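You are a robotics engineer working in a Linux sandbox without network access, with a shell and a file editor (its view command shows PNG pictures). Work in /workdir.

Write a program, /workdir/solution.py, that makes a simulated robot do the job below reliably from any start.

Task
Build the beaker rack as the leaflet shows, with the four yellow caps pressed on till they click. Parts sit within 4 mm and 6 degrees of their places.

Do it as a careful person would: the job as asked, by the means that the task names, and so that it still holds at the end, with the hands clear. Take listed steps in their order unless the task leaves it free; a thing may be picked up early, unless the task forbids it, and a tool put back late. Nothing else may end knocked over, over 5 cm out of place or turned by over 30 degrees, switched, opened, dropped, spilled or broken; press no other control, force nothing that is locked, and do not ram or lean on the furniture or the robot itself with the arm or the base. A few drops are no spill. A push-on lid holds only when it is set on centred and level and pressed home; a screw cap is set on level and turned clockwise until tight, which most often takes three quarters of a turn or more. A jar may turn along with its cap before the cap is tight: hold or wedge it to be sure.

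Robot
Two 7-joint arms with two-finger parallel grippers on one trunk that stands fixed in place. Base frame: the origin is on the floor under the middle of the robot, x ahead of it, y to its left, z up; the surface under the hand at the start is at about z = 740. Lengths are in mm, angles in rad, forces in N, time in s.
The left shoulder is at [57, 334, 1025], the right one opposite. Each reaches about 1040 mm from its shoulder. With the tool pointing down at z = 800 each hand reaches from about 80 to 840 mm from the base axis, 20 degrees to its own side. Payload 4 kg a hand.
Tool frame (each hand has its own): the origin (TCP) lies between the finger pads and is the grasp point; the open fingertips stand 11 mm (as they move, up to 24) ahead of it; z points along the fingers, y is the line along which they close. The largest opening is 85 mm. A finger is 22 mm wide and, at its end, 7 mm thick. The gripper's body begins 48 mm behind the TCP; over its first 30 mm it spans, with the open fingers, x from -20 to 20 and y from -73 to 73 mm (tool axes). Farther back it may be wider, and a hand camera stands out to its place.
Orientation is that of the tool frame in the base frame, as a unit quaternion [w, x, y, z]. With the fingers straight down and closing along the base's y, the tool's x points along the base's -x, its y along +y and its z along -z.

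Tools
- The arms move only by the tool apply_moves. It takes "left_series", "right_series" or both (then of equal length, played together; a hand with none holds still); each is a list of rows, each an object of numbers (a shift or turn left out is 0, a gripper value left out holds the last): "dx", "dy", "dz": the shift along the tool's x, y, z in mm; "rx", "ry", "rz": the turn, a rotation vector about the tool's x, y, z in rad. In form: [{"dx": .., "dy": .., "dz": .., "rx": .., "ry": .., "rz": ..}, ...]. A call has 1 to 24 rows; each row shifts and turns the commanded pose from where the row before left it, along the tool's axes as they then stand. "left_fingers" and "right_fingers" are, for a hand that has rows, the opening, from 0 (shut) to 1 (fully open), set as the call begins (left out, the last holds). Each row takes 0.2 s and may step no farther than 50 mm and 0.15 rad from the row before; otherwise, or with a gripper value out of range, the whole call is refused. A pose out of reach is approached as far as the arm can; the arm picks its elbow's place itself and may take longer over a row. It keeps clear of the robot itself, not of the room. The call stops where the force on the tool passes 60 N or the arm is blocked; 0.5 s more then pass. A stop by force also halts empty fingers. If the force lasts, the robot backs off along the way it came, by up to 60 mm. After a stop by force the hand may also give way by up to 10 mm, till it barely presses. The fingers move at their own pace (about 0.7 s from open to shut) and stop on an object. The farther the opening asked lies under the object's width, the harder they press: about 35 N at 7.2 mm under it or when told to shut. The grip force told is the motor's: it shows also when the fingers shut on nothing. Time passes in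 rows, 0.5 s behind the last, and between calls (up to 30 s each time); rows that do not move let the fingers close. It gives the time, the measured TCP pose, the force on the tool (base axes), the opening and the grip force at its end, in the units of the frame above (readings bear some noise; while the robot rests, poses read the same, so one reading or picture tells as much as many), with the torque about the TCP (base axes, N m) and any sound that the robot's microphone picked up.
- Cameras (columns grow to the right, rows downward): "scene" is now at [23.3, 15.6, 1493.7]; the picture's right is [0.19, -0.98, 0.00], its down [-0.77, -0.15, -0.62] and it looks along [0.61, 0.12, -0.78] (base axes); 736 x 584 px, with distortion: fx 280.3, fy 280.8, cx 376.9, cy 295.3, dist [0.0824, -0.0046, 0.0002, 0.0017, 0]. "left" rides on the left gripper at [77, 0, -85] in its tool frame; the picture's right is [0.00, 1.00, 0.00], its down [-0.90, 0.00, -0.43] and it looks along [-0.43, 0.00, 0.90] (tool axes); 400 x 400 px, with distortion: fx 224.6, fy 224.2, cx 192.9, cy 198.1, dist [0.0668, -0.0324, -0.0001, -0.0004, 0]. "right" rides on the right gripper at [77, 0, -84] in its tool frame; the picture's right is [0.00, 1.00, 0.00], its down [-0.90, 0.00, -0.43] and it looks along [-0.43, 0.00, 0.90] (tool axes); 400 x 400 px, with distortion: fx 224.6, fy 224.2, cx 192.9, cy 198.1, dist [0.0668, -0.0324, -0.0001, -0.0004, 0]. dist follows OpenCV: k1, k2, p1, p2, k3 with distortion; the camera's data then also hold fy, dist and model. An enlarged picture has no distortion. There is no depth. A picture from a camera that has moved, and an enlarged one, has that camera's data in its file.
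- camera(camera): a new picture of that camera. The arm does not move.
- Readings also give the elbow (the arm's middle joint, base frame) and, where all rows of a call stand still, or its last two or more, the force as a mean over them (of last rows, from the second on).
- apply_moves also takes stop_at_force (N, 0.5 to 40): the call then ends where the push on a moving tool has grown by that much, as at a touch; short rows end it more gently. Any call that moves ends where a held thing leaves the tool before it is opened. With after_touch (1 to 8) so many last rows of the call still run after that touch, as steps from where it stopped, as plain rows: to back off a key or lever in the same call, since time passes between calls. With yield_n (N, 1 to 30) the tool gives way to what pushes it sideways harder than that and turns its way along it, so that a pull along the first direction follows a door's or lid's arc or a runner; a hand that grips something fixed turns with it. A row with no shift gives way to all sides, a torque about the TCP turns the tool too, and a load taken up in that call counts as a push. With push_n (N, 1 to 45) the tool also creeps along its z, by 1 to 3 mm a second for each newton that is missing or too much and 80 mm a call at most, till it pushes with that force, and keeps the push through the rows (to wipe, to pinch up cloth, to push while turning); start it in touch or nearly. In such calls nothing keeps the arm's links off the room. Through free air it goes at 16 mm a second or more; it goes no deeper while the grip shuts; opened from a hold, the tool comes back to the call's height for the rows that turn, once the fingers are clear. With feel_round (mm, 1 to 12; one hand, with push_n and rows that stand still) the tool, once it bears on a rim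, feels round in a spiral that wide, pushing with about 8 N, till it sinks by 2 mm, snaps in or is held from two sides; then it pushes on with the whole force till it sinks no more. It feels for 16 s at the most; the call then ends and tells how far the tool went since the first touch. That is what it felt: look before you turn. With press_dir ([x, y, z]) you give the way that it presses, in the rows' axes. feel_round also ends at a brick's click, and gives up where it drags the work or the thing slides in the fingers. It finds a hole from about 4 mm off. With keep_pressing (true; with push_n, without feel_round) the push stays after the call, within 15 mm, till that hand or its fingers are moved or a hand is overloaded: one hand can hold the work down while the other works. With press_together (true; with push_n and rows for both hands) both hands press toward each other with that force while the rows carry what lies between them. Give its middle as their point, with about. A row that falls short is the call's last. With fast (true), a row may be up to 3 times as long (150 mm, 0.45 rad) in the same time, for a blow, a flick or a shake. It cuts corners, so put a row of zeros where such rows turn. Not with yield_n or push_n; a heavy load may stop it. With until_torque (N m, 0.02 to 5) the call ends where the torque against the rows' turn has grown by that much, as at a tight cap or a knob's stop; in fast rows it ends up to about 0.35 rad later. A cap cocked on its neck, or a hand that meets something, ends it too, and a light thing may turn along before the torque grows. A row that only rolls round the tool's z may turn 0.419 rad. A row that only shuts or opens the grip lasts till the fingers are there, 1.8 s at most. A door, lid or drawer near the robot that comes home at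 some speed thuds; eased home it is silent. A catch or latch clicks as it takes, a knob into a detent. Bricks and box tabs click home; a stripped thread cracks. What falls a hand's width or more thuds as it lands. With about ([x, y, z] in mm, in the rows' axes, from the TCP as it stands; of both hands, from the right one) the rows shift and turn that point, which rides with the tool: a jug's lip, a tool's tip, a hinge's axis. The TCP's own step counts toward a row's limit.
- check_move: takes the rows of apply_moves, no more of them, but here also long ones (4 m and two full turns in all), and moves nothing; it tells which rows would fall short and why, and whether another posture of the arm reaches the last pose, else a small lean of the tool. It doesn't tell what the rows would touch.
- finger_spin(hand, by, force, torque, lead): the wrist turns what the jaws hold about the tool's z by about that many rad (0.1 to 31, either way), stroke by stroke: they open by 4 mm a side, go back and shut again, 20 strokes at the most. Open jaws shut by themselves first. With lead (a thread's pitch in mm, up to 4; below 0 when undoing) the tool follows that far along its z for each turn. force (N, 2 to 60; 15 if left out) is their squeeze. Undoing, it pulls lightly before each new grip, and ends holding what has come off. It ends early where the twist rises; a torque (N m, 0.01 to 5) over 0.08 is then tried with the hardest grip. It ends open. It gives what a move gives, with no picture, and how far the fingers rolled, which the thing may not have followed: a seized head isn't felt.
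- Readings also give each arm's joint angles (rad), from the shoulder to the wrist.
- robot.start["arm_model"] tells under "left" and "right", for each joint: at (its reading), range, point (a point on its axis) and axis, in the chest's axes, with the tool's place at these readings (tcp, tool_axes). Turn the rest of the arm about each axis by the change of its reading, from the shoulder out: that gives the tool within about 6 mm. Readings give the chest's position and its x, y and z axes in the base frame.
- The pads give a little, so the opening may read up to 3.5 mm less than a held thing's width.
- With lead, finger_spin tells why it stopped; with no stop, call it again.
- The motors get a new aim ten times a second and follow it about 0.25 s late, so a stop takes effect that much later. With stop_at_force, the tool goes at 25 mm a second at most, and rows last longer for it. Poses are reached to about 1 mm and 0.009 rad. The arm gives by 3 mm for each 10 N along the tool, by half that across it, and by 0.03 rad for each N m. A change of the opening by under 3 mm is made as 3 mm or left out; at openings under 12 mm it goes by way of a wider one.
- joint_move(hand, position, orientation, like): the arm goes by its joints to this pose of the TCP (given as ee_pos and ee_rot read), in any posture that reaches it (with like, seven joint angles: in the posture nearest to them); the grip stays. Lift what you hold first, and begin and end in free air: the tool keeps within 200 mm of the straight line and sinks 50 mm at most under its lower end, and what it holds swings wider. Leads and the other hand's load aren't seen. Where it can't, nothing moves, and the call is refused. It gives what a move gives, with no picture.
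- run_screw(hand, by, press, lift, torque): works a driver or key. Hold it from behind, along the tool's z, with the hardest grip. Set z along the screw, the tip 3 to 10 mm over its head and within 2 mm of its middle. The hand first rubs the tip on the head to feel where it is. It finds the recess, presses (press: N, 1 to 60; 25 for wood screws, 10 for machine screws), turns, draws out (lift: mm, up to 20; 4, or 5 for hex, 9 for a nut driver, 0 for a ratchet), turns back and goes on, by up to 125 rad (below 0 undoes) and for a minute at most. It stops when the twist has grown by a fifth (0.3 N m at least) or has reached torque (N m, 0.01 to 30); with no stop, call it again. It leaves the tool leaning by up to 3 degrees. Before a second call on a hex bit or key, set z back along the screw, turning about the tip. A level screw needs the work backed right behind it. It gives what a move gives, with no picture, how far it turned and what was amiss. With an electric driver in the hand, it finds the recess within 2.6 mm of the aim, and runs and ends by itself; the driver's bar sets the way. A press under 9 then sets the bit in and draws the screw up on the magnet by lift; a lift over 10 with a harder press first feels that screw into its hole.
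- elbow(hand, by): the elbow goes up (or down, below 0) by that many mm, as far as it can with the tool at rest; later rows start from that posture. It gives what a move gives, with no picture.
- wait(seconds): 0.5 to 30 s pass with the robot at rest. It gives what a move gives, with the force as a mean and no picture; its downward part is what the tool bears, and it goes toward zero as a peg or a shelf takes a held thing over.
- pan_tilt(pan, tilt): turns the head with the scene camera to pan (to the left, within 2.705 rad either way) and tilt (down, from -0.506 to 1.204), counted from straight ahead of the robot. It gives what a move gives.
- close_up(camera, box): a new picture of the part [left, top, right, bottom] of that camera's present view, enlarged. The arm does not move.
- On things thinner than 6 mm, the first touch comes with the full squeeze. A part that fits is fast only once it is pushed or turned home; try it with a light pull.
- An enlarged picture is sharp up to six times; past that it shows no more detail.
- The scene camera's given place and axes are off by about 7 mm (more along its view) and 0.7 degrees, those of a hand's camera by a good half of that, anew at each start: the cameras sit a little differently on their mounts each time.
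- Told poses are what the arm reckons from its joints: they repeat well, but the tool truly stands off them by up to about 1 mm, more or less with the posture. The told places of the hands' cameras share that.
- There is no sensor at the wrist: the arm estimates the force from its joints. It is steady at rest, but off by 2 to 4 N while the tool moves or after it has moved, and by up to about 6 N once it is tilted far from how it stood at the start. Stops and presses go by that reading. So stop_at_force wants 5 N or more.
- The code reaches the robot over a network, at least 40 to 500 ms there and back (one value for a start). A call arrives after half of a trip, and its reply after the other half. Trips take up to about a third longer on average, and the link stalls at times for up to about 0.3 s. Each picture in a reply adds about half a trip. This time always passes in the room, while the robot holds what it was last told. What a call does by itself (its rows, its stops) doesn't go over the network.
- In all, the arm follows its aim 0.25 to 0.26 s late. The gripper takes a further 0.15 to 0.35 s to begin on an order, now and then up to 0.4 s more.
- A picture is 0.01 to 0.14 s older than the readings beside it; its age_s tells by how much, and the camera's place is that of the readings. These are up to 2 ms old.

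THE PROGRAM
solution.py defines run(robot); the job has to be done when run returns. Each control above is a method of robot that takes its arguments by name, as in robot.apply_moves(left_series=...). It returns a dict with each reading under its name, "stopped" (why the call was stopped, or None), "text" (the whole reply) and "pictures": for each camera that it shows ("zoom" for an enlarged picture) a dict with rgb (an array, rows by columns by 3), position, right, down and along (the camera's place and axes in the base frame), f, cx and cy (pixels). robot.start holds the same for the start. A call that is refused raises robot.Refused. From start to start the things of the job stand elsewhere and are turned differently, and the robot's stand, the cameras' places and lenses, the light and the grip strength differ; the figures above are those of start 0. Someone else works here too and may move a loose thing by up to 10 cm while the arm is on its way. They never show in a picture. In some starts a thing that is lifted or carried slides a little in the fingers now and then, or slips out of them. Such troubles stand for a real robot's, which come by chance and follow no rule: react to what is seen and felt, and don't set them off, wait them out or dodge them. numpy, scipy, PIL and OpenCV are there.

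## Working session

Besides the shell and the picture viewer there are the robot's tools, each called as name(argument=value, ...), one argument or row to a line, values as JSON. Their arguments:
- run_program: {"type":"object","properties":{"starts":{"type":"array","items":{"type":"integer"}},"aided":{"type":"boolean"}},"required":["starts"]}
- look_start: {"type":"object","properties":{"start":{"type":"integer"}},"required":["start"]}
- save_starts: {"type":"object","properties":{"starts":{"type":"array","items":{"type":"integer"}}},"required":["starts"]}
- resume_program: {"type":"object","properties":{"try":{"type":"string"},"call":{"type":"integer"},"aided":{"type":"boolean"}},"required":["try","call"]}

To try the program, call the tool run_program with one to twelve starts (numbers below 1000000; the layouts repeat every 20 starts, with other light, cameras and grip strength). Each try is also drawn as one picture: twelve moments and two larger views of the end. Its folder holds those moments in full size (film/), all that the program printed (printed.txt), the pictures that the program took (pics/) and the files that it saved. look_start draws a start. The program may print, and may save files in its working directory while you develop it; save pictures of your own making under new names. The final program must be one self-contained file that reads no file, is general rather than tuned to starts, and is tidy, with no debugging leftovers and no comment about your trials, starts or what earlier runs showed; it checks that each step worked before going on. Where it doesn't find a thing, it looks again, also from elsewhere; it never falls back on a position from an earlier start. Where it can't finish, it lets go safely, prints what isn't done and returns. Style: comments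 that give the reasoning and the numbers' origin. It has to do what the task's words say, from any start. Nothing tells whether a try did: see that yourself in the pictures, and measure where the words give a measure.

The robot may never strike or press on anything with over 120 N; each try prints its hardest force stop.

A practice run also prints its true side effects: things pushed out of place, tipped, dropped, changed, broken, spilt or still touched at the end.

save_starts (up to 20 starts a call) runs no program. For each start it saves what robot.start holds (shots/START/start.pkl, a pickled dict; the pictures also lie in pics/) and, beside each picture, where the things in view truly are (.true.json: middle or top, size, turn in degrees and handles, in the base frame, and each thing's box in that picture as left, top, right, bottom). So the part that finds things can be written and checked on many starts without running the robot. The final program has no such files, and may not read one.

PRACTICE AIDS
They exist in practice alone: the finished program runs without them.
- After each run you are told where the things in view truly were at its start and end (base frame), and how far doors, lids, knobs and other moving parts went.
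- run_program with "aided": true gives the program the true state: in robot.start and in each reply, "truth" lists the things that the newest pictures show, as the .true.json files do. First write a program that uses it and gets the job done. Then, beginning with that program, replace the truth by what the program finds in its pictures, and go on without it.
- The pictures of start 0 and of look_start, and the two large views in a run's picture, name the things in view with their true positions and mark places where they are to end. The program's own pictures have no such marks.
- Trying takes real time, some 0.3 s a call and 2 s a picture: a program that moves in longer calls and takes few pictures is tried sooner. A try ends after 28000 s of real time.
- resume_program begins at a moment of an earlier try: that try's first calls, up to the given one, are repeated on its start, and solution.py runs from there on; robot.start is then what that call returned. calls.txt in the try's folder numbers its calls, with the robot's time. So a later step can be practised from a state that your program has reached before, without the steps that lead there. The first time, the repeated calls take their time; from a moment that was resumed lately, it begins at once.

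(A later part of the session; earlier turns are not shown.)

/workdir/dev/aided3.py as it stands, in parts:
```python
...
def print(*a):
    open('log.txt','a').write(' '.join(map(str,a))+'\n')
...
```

```bash
cd /workdir; cat dev/lib1.py; cat dev/calib0.py; cat dev/meas.py; cat dev/mont.py; cat dev/sum3.py; ls shots/0; ls shots/0/pics; cat shots/0/pics/000_scene.true.json | head -60
```

```text
import numpy as np, pickle, cv2
from scipy.spatial.transform import Rotation as Rot
np.set_printoptions(suppress=True,precision=2,linewidth=200)
def quat2R(q): return Rot.from_quat([q[1],q[2],q[3],q[0]]).as_matrix()
def Rz(a): return Rot.from_euler('z',a).as_matrix()
DOWN=np.diag([-1.,1,-1])
def down(yaw=0,pitch=0): return Rz(yaw)@DOWN@Rot.from_euler('y',pitch).as_matrix()
class Arm:
    def __init__(s,robot,side):
        s.r=robot; s.side=side; s.read(robot.start); s.p,s.R=s.mp,s.mR
    def read(s,o):
        s.last=o; s.mp=np.array(o[s.side+'_ee_pos'],float); s.mR=quat2R(o[s.side+'_ee_rot'])
    def rows(s,p,R,step=45,astep=0.14):
        d=np.array(p,float)-s.p; rv=Rot.from_matrix(s.R.T@R).as_rotvec()
        n=max(1,int(np.ceil(max(np.linalg.norm(d)/step,np.linalg.norm(rv)/astep))))
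        rows=[];Rc=s.R
        for i in range(n):
            t=Rc.T@d/n
            rows.append(dict(dx=t[0],dy=t[1],dz=t[2],rx=rv[0]/n,ry=rv[1]/n,rz=rv[2]/n))
            Rc=Rc@Rot.from_rotvec(rv/n).as_matrix()
        return [{k:float(v) for k,v in r.items()} for r in rows]
    def go(s,p,R=None,fingers=None,step=45,**kw):
        R=s.R if R is None else R
        rows=s.rows(p,R,step)
        for i in range(0,len(rows),24):
            a={s.side+'_series':rows[i:i+24]}
            if fingers is not None: a[s.side+'_fingers']=fingers
            o=s.r.apply_moves(**a,**kw)
            if o['stopped']: break
        s.read(o); s.p,s.R=np.array(p,float),R
        print(s.side,'go',np.array(p),'err',s.mp-s.p,1000*Rot.from_matrix(s.mR@R.T).as_rotvec(),'F',o[s.side+'_force'],'open',o[s.side+'_opening'],o[s.side+'_finger_force'],o['stopped'],[ (k,v) for k,v in o.items() if k not in s.r.start and k not in('truth',) and 'allow' not in k])
        if o['stopped'] or np.linalg.norm(s.mp-s.p)>5: s.p,s.R=s.mp,s.mR
        return o
    def grip(s,w,n=5):
        o=s.r.apply_moves(**{s.side+'_series':[dict(dx=0)]*n,s.side+'_fingers':w/85}); s.read(o)
        print(s.side,'grip',w,o[s.side+'_opening'],o[s.side+'_finger_force'],o[s.side+'_force'])
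    def cam(s,c,yaw,pitch=0.445,**kw):
        R=down(yaw,pitch); return s.go(np.array(c)-R@[77,0,-85],R,**kw)
    def shot(s,name,box=(0,0,400,400),settle=True):
        if settle: s.read(s.r.wait(seconds=0.5))
        o=s.r.close_up(camera=s.side,box=list(box)); p=dict(o['pictures']['zoom'])
        p['tp']=s.mp;p['tR']=s.mR;p['q']=s.last[s.side+'_joint angles']
        pickle.dump(p,open(name+'.pkl','wb')); cv2.imwrite(name+'.png',p['rgb'][:,:,::-1])
def sshot(robot,name,box):
    o=robot.close_up(camera='scene',box=list(box)); p=dict(o['pictures']['zoom'])
    pickle.dump(p,open(name+'.pkl','wb')); cv2.imwrite(name+'.png',p['rgb'][:,:,::-1])
import pickle,numpy as np,cv2,glob
from scipy.optimize import least_squares
from scipy.spatial.transform import Rotation as Rot
np.set_printoptions(suppress=True,precision=2,linewidth=200)
D='runs/005_start0/'
def cam(p,e):
    C=np.stack([p['right'],p['down'],p['along']],1)
    return np.array(p['position'])+C@e[:3], C@Rot.from_rotvec(e[3:6]/1000).as_matrix()
def proj(p,e,X):
    o,C=cam(p,e); q=(X-o)@C
    return np.stack([p['cx']+p['f']*q[...,0]/q[...,2],p['cy']+p['f']*q[...,1]/q[...,2]],-1)
def back(p,e,uv,z):
    o,C=cam(p,e); uv=np.asarray(uv,float); d=np.stack([(uv[...,0]-p['cx'])/p['f'],(uv[...,1]-p['cy'])/p['f'],np.ones(uv.shape[:-1])],-1)@C.T
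    return o+d*((z-o[2])/d[...,2])[...,None]
def holes(b):
    c,s=np.cos(b[2]),np.sin(b[2]);h=b[4]
    return np.array([[b[0]+c*x*h-s*y*h,b[1]+s*x*h+c*y*h,b[3]] for x,y in [(1,1),(1,-1),(-1,-1),(-1,1)]])
if __name__=='__main__':
  for pre in ('rc','lc'):
    obs=[]
    for f in sorted(glob.glob(D+pre+'?.pkl')):
        p=pickle.load(open(f,'rb')); g=p['rgb'].astype(float).mean(2)
        for k,uv in enumerate(proj(p,np.zeros(6),holes([463,50,0.017,780,108]))):
            u,v=np.round(uv).astype(int); r=15
            if min(u,v)<r or max(u,v)>399-r: continue
            w=g[v-r:v+r+1,u-r:u+r+1]; hi=np.percentile(w,70); lo=w.min()
            n,lab,st,ce=cv2.connectedComponentsWithStats((w<0.62*hi).astype(np.uint8))
            c=[i for i in range(1,n) if 40<st[i,4]<260 and st[i,0]>0 and st[i,1]>0 and st[i,0]+st[i,2]<2*r and st[i,1]+st[i,3]<2*r]
            if not c: continue
            i=min(c,key=lambda i:np.hypot(*(ce[i]-r)))
            obs.append((p,k,ce[i]+[u-r,v-r],f))
    def res(x):
        return np.concatenate([proj(p,x[:6],holes(x[6:])[k])-uv for p,k,uv,f in obs])
    r=least_squares(res,np.r_[np.zeros(6),463,50,0.017,780,108],loss='soft_l1',f_scale=0.5)
    print(pre,len(obs),r.x,np.degrees(r.x[8]))
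    for o,e in zip(obs,r.fun.reshape(-1,2)): print(o[3][-7:],o[1],e)
    np.save(f'dev/{pre}.npy',r.x)
    p=obs[0][0]; C=np.stack([p['right'],p['down'],p['along']],1); print(p['tR'].T@(p['position']-p['tp']),(p['tR'].T@C).round(4).tolist())
import sys; sys.path.insert(0,'dev')
from calib0 import *
def ortho(p,e,O,ax,ay,rng,ppm):
    """resample picture on plane O+u*ax+v*ay; with mm grid ticks"""
    u=np.arange(rng[0],rng[1],1/ppm); v=np.arange(rng[3],rng[2],-1/ppm)
    X=np.array(O,float)+u[None,:,None]*np.array(ax,float)+v[:,None,None]*np.array(ay,float)
    uv=proj(p,e,X).astype(np.float32)
    im=cv2.remap(np.ascontiguousarray(p['rgb'][:,:,::-1]),uv[...,0],uv[...,1],cv2.INTER_CUBIC)
    im=np.clip(255*(im/255.)**0.75,0,255).astype(np.uint8)
    st=1 if ppm>=6 else 5
    for t in range(int(np.ceil(rng[0]/st))*st,int(rng[1]),st):
        x=int(round((t-rng[0])*ppm)); L=14 if t%(5*st)==0 else 6
        cv2.line(im,(x,0),(x,L),(0,0,255),1)
        if t%(5*st)==0: cv2.putText(im,str(t),(x-8,26),0,0.4,(0,255,255),1)
    for t in range(int(np.ceil(rng[2]/st))*st,int(rng[3]),st):
        y=int(round((rng[3]-t)*ppm)); L=14 if t%(5*st)==0 else 6
        cv2.line(im,(0,y),(L,y),(0,0,255),1)
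        if t%(5*st)==0: cv2.putText(im,str(t),(16,y+4),0,0.4,(0,255,255),1)
    return im
if __name__=='__main__':
    from mont import mont
    x=np.load('dev/rc.npy'); e=x[:6]; L=lambda n:pickle.load(open(D+n+'.pkl','rb'))
    a=x[8]; ex=np.array([np.cos(a),np.sin(a),0]); ey=np.array([-ex[1],ex[0],0]); B=np.array([x[6],x[7],0]); ez=np.array([0,0,1.])
    mont([ortho(L('rib_top'),e,B+780*ez,-ey,ex,(-18,18,95,131),14),
      ortho(L('hole_top'),e,B+780*ez,-ey,ex,(88,124,88,124),14),
      ortho(L('rib_side'),e,B-107*ex+740*ez,-ey,ez,(-18,18,-2,44),11),
      ortho(L('rib_side_w'),e,B+107*ex+740*ez,-ey,ez,(-70,70,-2,44),3.6),
      ortho(L('rib_top_w'),e,B+778*ez,-ey,ex,(-70,70,80,124),3.6),
      ortho(L('div_side'),e,[433,-151,744],[1,.05,0],ez,(-125,125,-10,70),2),
      ],'dev/m.png',3)
import sys,cv2,numpy as np
def mont(files,out,cols=3,scale=1.0):
    ims=[cv2.imread(f) if isinstance(f,str) else f for f in files]
    ims=[cv2.resize(i,None,fx=scale,fy=scale,interpolation=cv2.INTER_CUBIC if scale>=1 else cv2.INTER_AREA) for i in ims]
    h=max(i.shape[0] for i in ims);w=max(i.shape[1] for i in ims)
    rows=(len(ims)+cols-1)//cols
    g=np.zeros((rows*h,cols*w,3),np.uint8)
    for k,i in enumerate(ims): g[k//cols*h:k//cols*h+i.shape[0],k%cols*w:k%cols*w+i.shape[1]]=i
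    cv2.imwrite(out,g)
if __name__=='__main__':
    mont(sys.argv[4:],sys.argv[1],int(sys.argv[2]),float(sys.argv[3]))
import sys,glob,pickle,numpy as np
np.set_printoptions(suppress=True,precision=0)
for d in sorted(glob.glob(f'runs/{sys.argv[1]}_*')):
    LOG=pickle.load(open(d+'/log.pkl','rb')); t=open(d+'/log.txt').read().splitlines()
    print('==',d[5:],'grip',max(o['right_finger_force'] for o in LOG),max(o['left_finger_force'] for o in LOG),'snaps',sum('snap' in l for l in t),'T',LOG[-1]['time_s'])
    n=0;g=0
    for l in t:
        if l.startswith('GRIP'): n+=1; g=float(l.split()[1])
        if l.startswith('held') or l.startswith('PLACED'):
            v=np.array(l[l.index('[')+1:l.index(']')].split(),float); tl=float(l.split('tilt')[1].split()[0])
            if np.linalg.norm(v)>2.6 or tl>2: print('  ',n,l[:90])
        if l.startswith('LOST'): print('  ',n,'LOST after %.1f s'%(float(l.split()[1])-g),l[l.index('['):l.index(']')+1])
        if l.startswith('LANDED'): x=eval(l[7:l.index('}')+1]); print('       ',x['name'],x['centre'],x['yaw'],x['tilt'],x['foot_top_z'],'base',LOG[0]['truth'][0]['centre'][:2])
        if 'reach' in l: print('  ',n,l[:200])
    # things that jumped while not handled
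    for a,b in zip(LOG,LOG[1:]):
        for x,y in zip(a['truth'],b['truth']):
            if np.linalg.norm(np.subtract(x['centre'],y['centre']))>6 and abs(x['centre'][2]-y['centre'][2])<2 and x['centre'][2]<795: print('   moved at',b['time_s'],b['tag'],x['name'],x['centre'],y['centre'],x['yaw'],y['yaw'])
pics
start.pkl
000_left.json
000_left.png
000_left.true.json
000_right.json
000_right.png
000_right.true.json
000_scene.json
000_scene.png
000_scene.true.json
{"time_s": 0.0, "things": [{"name": "rack base", "centre": [463.0, 50.0, 760.0], "size": [240.0, 240.0, 40.0], "yaw": -89.0, "tilt": 0, "foot_top_z": [740.0, 780.0], "box": [340, 292, 433, 380]}, {"name": "lower divider", "centre": [433.0, -153.0, 772.0], "size": [228.0, 4.0, 56.0], "yaw": 3.0, "tilt": 0, "foot_top_z": [744.0, 800.0], "box": [455, 314, 464, 395]}, {"name": "upper divider", "centre": [438.0, -255.0, 772.0], "size": [228.0, 4.0, 56.0], "yaw": 3.0, "tilt": 0, "foot_top_z": [744.0, 800.0], "box": [488, 318, 507, 401]}, {"name": "lower divider", "centre": [435.0, -187.0, 772.0], "size": [228.0, 4.0, 56.0], "yaw": 3.0, "tilt": 0, "foot_top_z": [744.0, 800.0], "box": [465, 315, 478, 397]}, {"name": "upper divider", "centre": [440.0, -289.0, 772.0], "size": [228.0, 4.0, 56.0], "yaw": 3.0, "tilt": 0, "foot_top_z": [744.0, 800.0], "box": [500, 319, 522, 404]}, {"name": "lower divider", "centre": [437.0, -221.0, 772.0], "size": [228.0, 4.0, 56.0], "yaw": 3.0, "tilt": 0, "foot_top_z": [744.0, 800.0], "box": [477, 317, 492, 400]}, {"name": "upper divider", "centre": [441.0, -323.0, 772.0], "size": [228.0, 4.0, 56.0], "yaw": 3.0, "tilt": 0, "foot_top_z": [744.0, 800.0], "box": [511, 321, 537, 407]}, {"name": "top frame", "centre": [465.0, 348.0, 754.0], "size": [240.0, 240.0, 20.0], "yaw": -93.0, "tilt": 0, "foot_top_z":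 [744.0, 764.0], "box": [240, 280, 344, 362]}, {"name": "corner post", "centre": [503.0, 413.0, 792.0], "size": [18.0, 18.0, 97.0], "yaw": -93.0, "tilt": 0, "foot_top_z": [744.0, 841.0], "box": [273, 286, 284, 305]}, {"name": "corner post", "centre": [501.0, 369.0, 792.0], "size": [18.0, 18.0, 97.0], "yaw": -93.0, "tilt": 0, "foot_top_z": [744.0, 841.0], "box": [287, 289, 297, 308]}, {"name": "corner post", "centre": [499.0, 325.0, 792.0], "size": [18.0, 18.0, 97.0], "yaw": -93.0, "tilt": 0, "foot_top_z": [744.0, 841.0], "box": [301, 292, 310, 311]}, {"name": "corner post", "centre": [497.0, 281.0, 792.0], "size": [18.0, 18.0, 97.0], "yaw": -93.0, "tilt": 0, "foot_top_z": [744.0, 841.0], "box": [315, 295, 323, 314]}, {"name": "post cap", "centre": [433.0, 416.0, 752.0], "size": [22.0, 22.0, 17.0], "yaw": 87.0, "tilt": 0, "foot_top_z": [744.0, 761.0], "box": [268, 317, 276, 326]}, {"name": "post cap", "centre": [431.0, 372.0, 752.0], "size": [22.0, 22.0, 17.0], "yaw": 87.0, "tilt": 0, "foot_top_z": [744.0, 761.0], "box": [281, 320, 289, 329]}, {"name": "post cap", "centre": [429.0, 328.0, 752.0], "size": [22.0, 22.0, 17.0], "yaw": 87.0, "tilt": 0, "foot_top_z": [744.0, 761.0], "box": [295, 323, 303, 332]}, {"name": "post cap", "centre": [427.0, 284.0, 752.0], "size": [22.0, 22.0, 17.0], "yaw": 87.0, "tilt": 0, "foot_top_z": [744.0, 761.0], "box": [309, 326, 316, 335]}]}
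```

```bash
cd /workdir; python dev/mont.py dev/m.png 2 1.0 shots/0/pics/000_scene.png shots/3/pics/000_scene.png shots/7/pics/000_scene.png shots/12/pics/000_scene.png; ls runs/005_start0 runs/006_start0 runs/007_start0 runs/008_start0 | grep -v pkl | tr '\n' ' '
```

```text
runs/005_start0: calls.txt div_side.png div_top.png film film.png hole_top.png hole_top_w.png lc0.png lc1.png lc2.png lc3.png lc4.png pics post_side.png post_side_w.png post_top.png printed.txt rc0.png rc1.png rc2.png rc3.png rc4.png rc5.png rc6.png rib_side.png rib_side2.png rib_side_w.png rib_top.png rib_top_w.png solution.py tray.png  runs/006_start0: blue_grip.png blue_held.png blue_pre.png blue_side.png blue_side1.png blue_side2.png calls.txt film film.png grey_grip.png grey_held.png grey_pre.png grey_side.png grey_side1.png grey_side2.png pics post_grip.png post_held.png post_pre.png post_side.png post_side1.png post_side2.png printed.txt solution.py  runs/007_start0: blue.png blue1.png blue_h.png calls.txt cap.png cap_grip.png cap_held.png cap_pre.png film film.png pics post.png post2.png post_grip.png post_h.png post_h2.png post_held.png post_pre.png printed.txt solution.py  runs/008_start0: a0.png a1.png a2.png a3.png as2.png as3.png b0.png b1.png b2.png b3.png bs2.png bs3.png c0.png c1.png c2.png c3.png calls.txt cs2.png cs3.png film film.png pics printed.txt solution.py 
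```

View /workdir/dev/m.png

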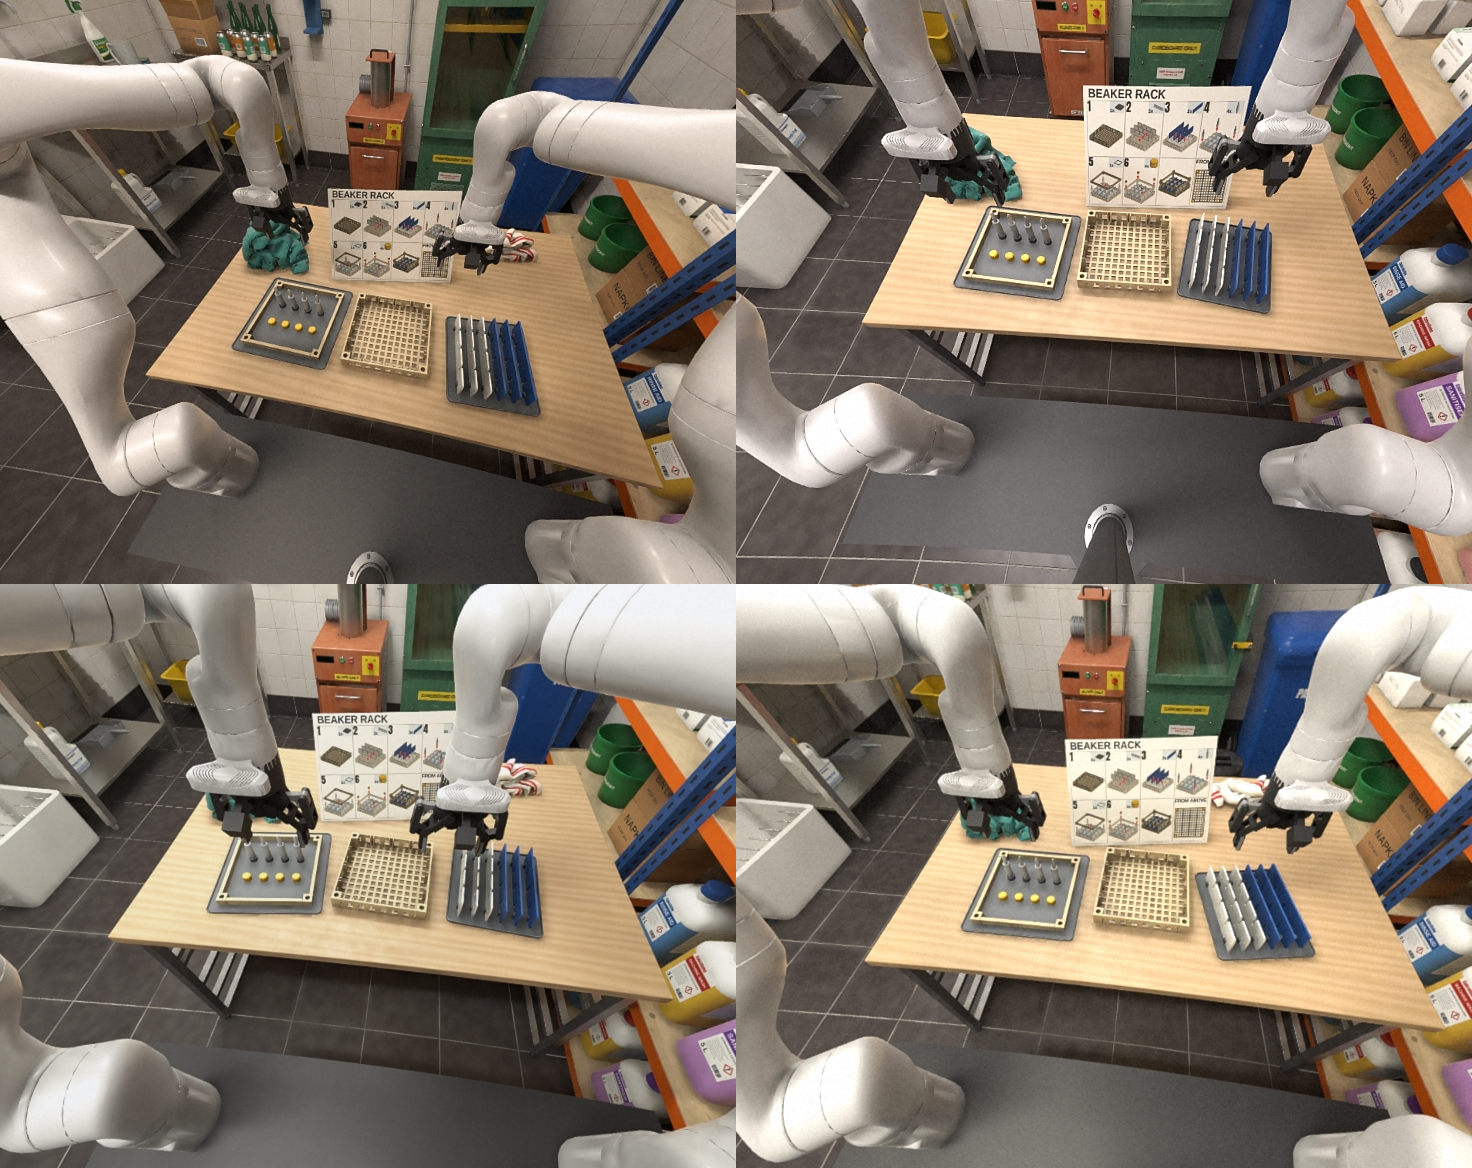

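```bash
cd /workdir; D=runs/005_start0; python dev/mont.py dev/m.png 4 1.0 $D/rc0.png $D/rc1.png $D/rc3.png $D/lc0.png $D/div_top.png $D/div_side.png $D/tray.png $D/post_top.png runs/007_start0/{post_pre,post_held,cap_pre,cap_held}.png runs/008_start0/{a1,a2,b2,c2}.png
```

```text
(no output)
```

View /workdir/dev/m.png

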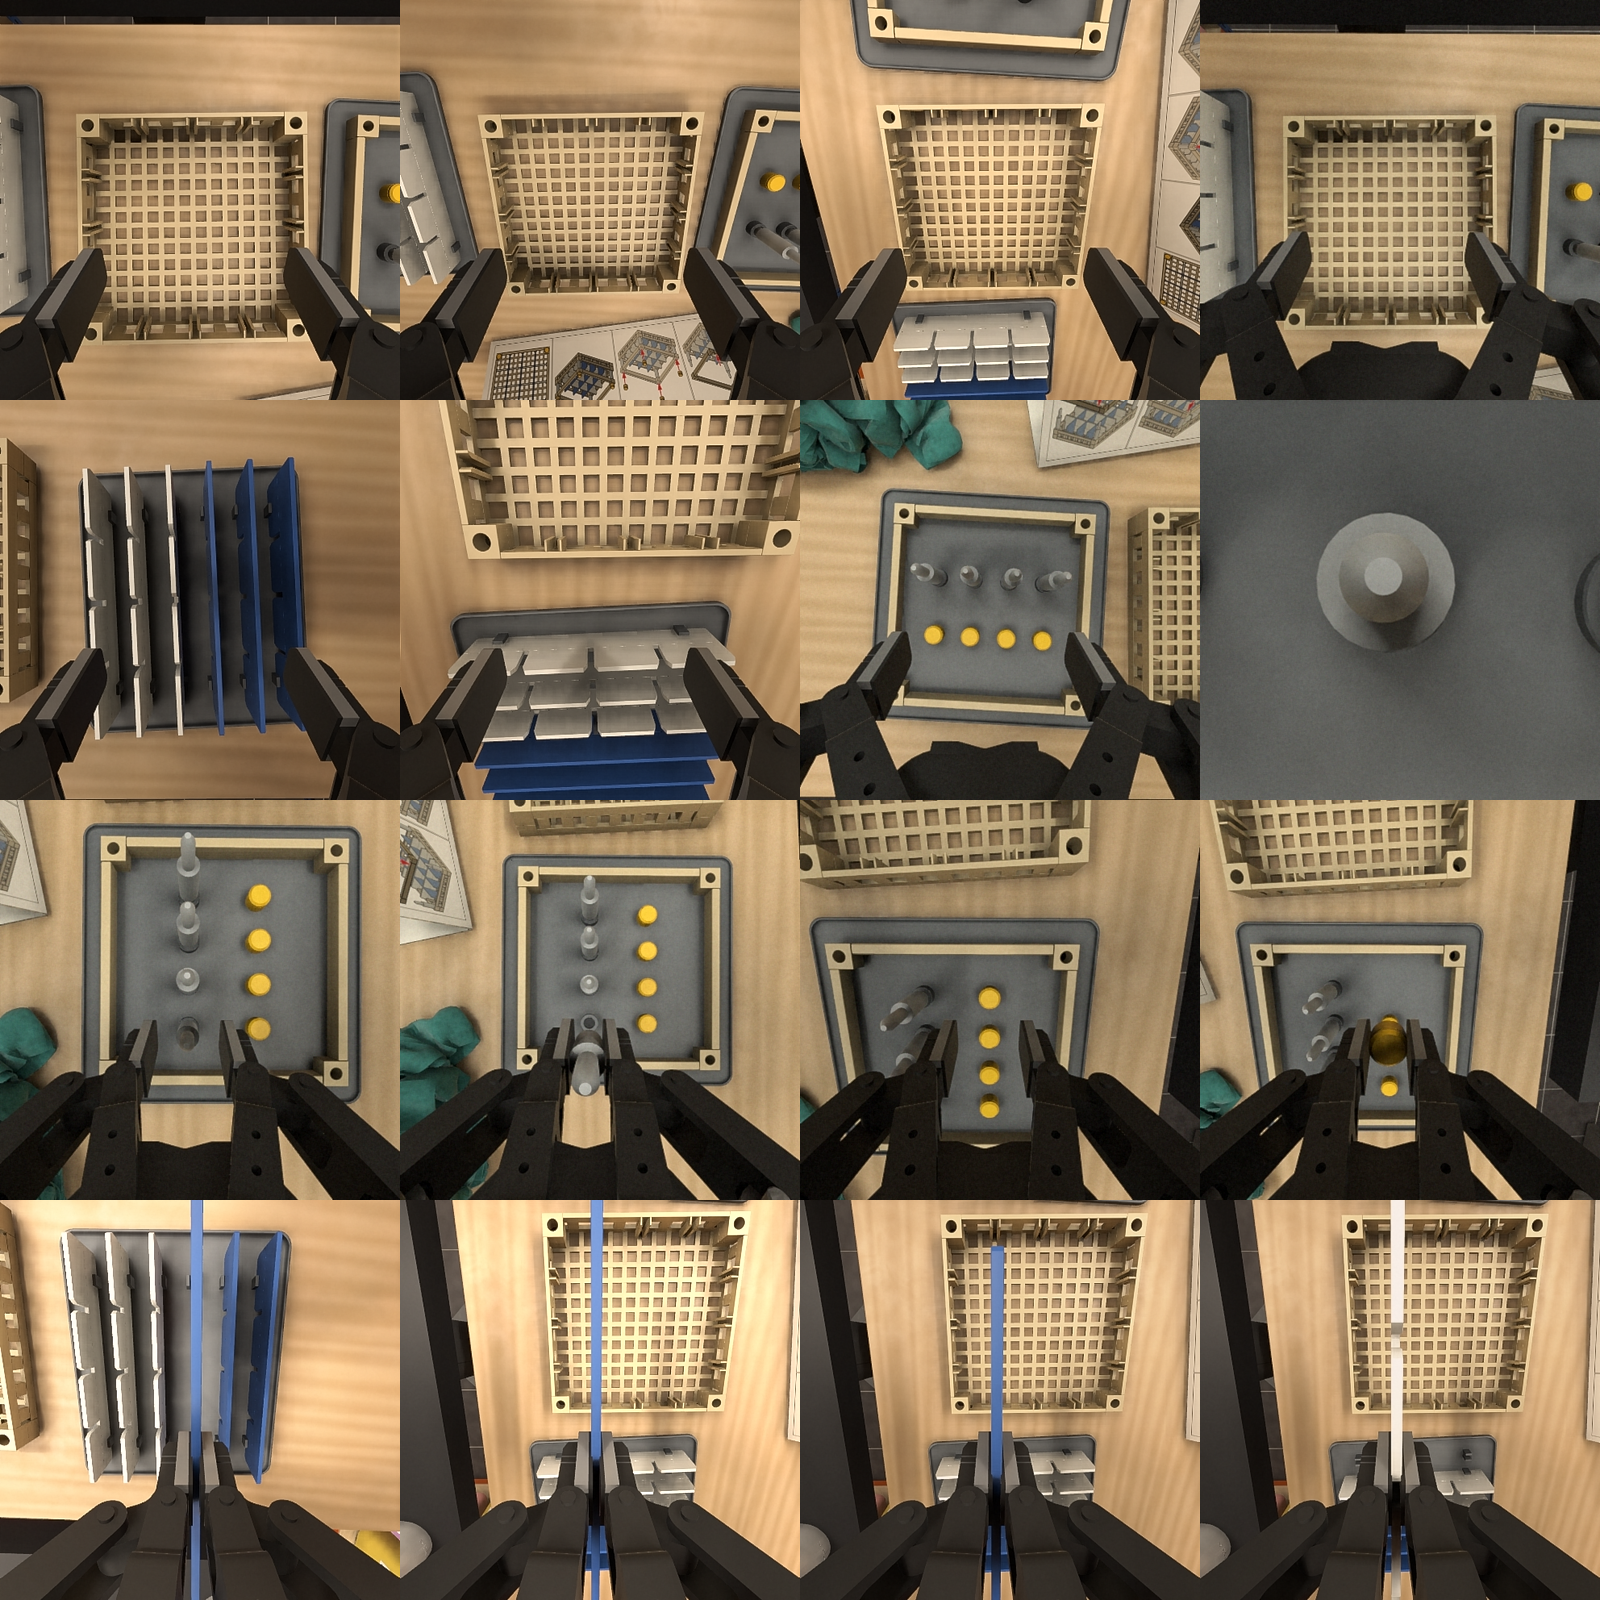

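```bash
cd /workdir; python dev/sum3.py 010 | cut -c1-150; python dev/sum3.py 011 | cut -c1-150; python - <<'E'
import pickle
s=pickle.load(open('shots/0/start.pkl','rb'))
print(s.keys()); p=s['pictures']['scene']; print({k:v for k,v in p.items() if k!='rgb'})
p=pickle.load(open('runs/008_start0/as2.pkl','rb')); print({k:v for k,v in p.items() if k!='rgb'},p['rgb'].shape)
print(s['arm_model']['left'])
E
```

```text
== 011_start10 grip 35.8 39.4 snaps 4 T 286.2
   moved at 214.2 11 post cap [442.0, 326.0, 752.0] [366.0, 364.0, 752.0] 87.0 94.0
== 011_start11 grip 25.2 28.5 snaps 2 T 267.8
   3 held lower divider off [-1.5  0.7 -5.7] yaw 92.0 tilt 0 open 4.1 24.2
== 011_start17 grip 21.3 24.4 snaps 4 T 270.9
== 011_start2 grip 25.2 28.4 snaps 3 T 312.5
   5 LOST after 2.0 s [ 578.5 -241.3  862. ]
        upper divider [548.0, -285.0, 772.0] 3.0 0 [744.0, 800.0] base [597.0, 63.0]
   6 LOST after 2.0 s [ 579.6 -278.8  862.1]
        upper divider [545.0, -320.0, 772.0] 3.0 0 [744.0, 800.0] base [597.0, 63.0]
== 011_start4 grip 28.7 32.5 snaps 3 T 284.3
== 011_start5 grip 36.3 39.3 snaps 3 T 325.9
== 011_start6 grip 17.2 20.2 snaps 4 T 275.3
   1 held lower divider off [-0.2 -3.8 -5. ] yaw 91.0 tilt 1 open 4.0 16.1
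   4 held upper divider off [-1.2 -0.4 -2.7] yaw 1.0 tilt 4 open 4.0 16.5
== 011_start7 grip 25.1 28.4 snaps 4 T 269.1
   6 LOST after 1.9 s [ 641.7 -255.1  861.7]
        upper divider [611.0, -330.0, 772.0] -6.0 5 [744.0, 800.0] base [622.0, 48.0]
== 011_start8 grip 23.3 26.4 snaps 4 T 265.2
   2 held lower divider off [-0.1 -3.5 -3.8] yaw 84.0 tilt 0 open 4.1 22.1
== 011_start9 grip 38.8 42.4 snaps 4 T 267.4
   2 LOST after 1.7 s [ 542.  -290.5  862.1]
        lower divider [545.0, -314.0, 762.0] 1.0 90 [760.0, 764.0] base [532.0, -113.0]
   6 held upper divider off [ 1.2  0.1 -3. ] yaw 4.0 tilt 4 open 4.0 38.5
   13 held post cap off [-0.7 -0.7 -8. ] yaw 75.0 tilt 1 open 21.6 41.6
   moved at 194.0 11 post cap [473.0, 219.0, 752.0] [515.0, 185.0, 752.0] 94.0 75.0
dict_keys(['stopped', 'text', 'time_s', 'left_ee_pos', 'left_ee_rot', 'left_force', 'left_wrist_torque', 'left_opening', 'left_finger_force', 'left_joint angles', 'left_elbow', 'right_ee_pos', 'right_ee_rot', 'right_force', 'right_wrist_torque', 'right_opening', 'right_finger_force', 'right_joint angles', 'right_elbow', 'chest position', 'chest axes', 'head pan, tilt', 'pictures', 'arm_model'])
{'position': array([  23.3,   15.6, 1493.7]), 'right': array([ 0.1927, -0.9813,  0.    ]), 'down': array([-0.7667, -0.1505, -0.6241]), 'along': array([ 0.6124,  0.1202, -0.7814]), 'f': 280.3, 'cx': 376.9, 'cy': 295.3, 'fy': 280.8, 'dist': array([ 0.0824, -0.0046,  0.0002,  0.0017,  0.    ]), 'model': 'radial', 'age_s': 0.024}
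{'position': array([  23.3,   15.6, 1493.7]), 'right': array([ 0.1927, -0.9813,  0.    ]), 'down': array([-0.7667, -0.1505, -0.6241]), 'along': array([ 0.6124,  0.1202, -0.7814]), 'f': 1336.6, 'cx': 185.7, 'cy': 233.9, 'age_s': 0.025} (582, 736, 3)
{'at': [-0.64438, 0.69482, -1.17199, 1.37514, 0.63408, 1.4748, 2.64732], 'range': [[-3.05433, 3.05433], [-2.19911, 2.19911], [-3.05433, 3.05433], [0.03491, 2.53073], [-3.05433, 3.05433], [-2.04204, 2.04204], [-3.05433, 3.05433]], 'point': [[60.0, 330.0, -128.4], [56.8, 334.3, 0.0], [160.6, 420.3, 161.6], [266.2, 496.5, 327.0], [446.8, 393.5, 311.0], [539.5, 343.3, 301.0], [539.6, 343.0, 133.5]], 'axis': [[0.0, 0.0, -1.0], [-0.6007, 0.7994, 0.0], [0.5118, 0.3846, 0.7682], [0.3326, 0.7357, -0.59], [0.8765, -0.472, -0.0946], [0.4742, 0.8804, -0.0002], [0.001, -0.0008, -1.0]], 'slides': [False, False, False, False, False, False, False], 'tcp': [539.8, 342.9, -8.5], 'tool_axes': [[-1.0, -0.0003, -0.001], [-0.0003, 1.0, -0.0008], [0.001, -0.0008, -1.0]]}Traceback (most recent call last):
  File "/workdir/dev/sum3.py", line 4, in <module>
    LOG=pickle.load(open(d+'/log.pkl','rb')); t=open(d+'/log.txt').read().splitlines()
                                                ~~~~^^^^^^^^^^^^^^
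FileNotFoundError: [Errno 2] No such file or directory: 'runs/010_start1/log.txt'
```

```bash
cd /workdir; python dev/mont.py dev/m.png 8 0.5 $(for i in $(seq 0 19); do echo shots/$i/pics/000_left.png shots/$i/pics/000_right.png; done)
```

```text
(no output)
```

View /workdir/dev/m.png

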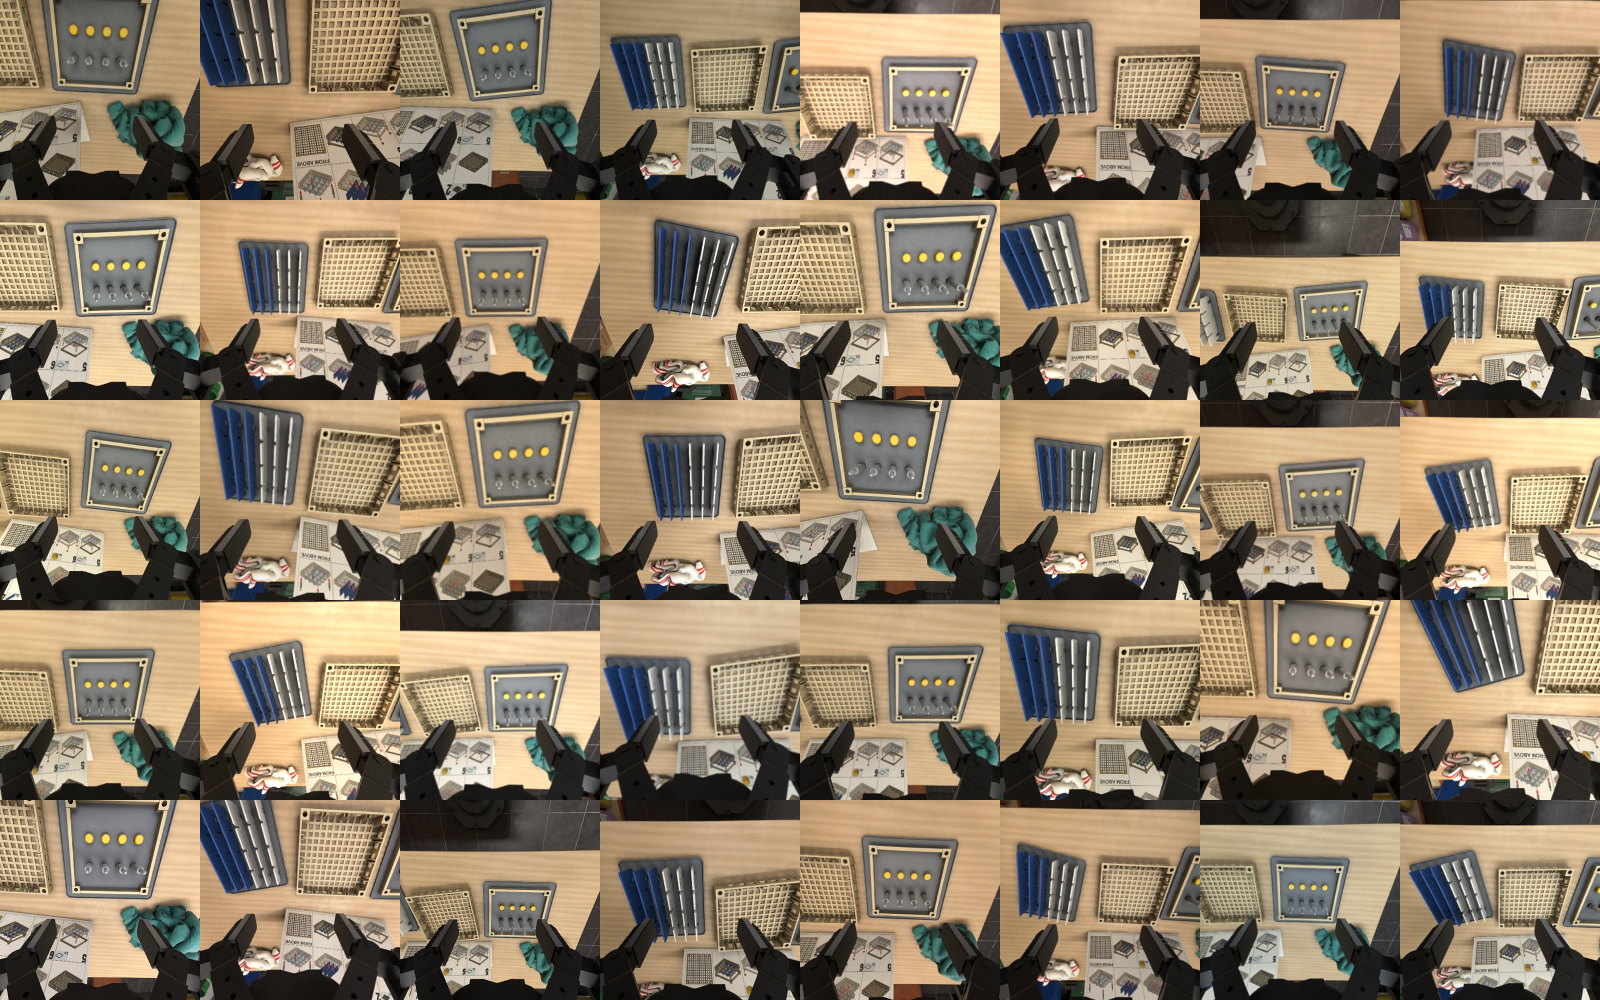

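```bash
cd /workdir; D=runs/005_start0; E=runs/006_start0; python dev/mont.py dev/m.png 4 1.0 $D/rib_top_w.png $D/hole_top_w.png $D/rib_side_w.png $D/post_side_w.png $E/grey_side.png $E/blue_side.png $E/post_side.png runs/007_start0/cap.png runs/007_start0/{blue,blue1,blue_h,post_h}.png; python dev/mont.py dev/m2.png 2 1.0 runs/008_start0/{as3,cs3}.png
```

```text
(no output)
```

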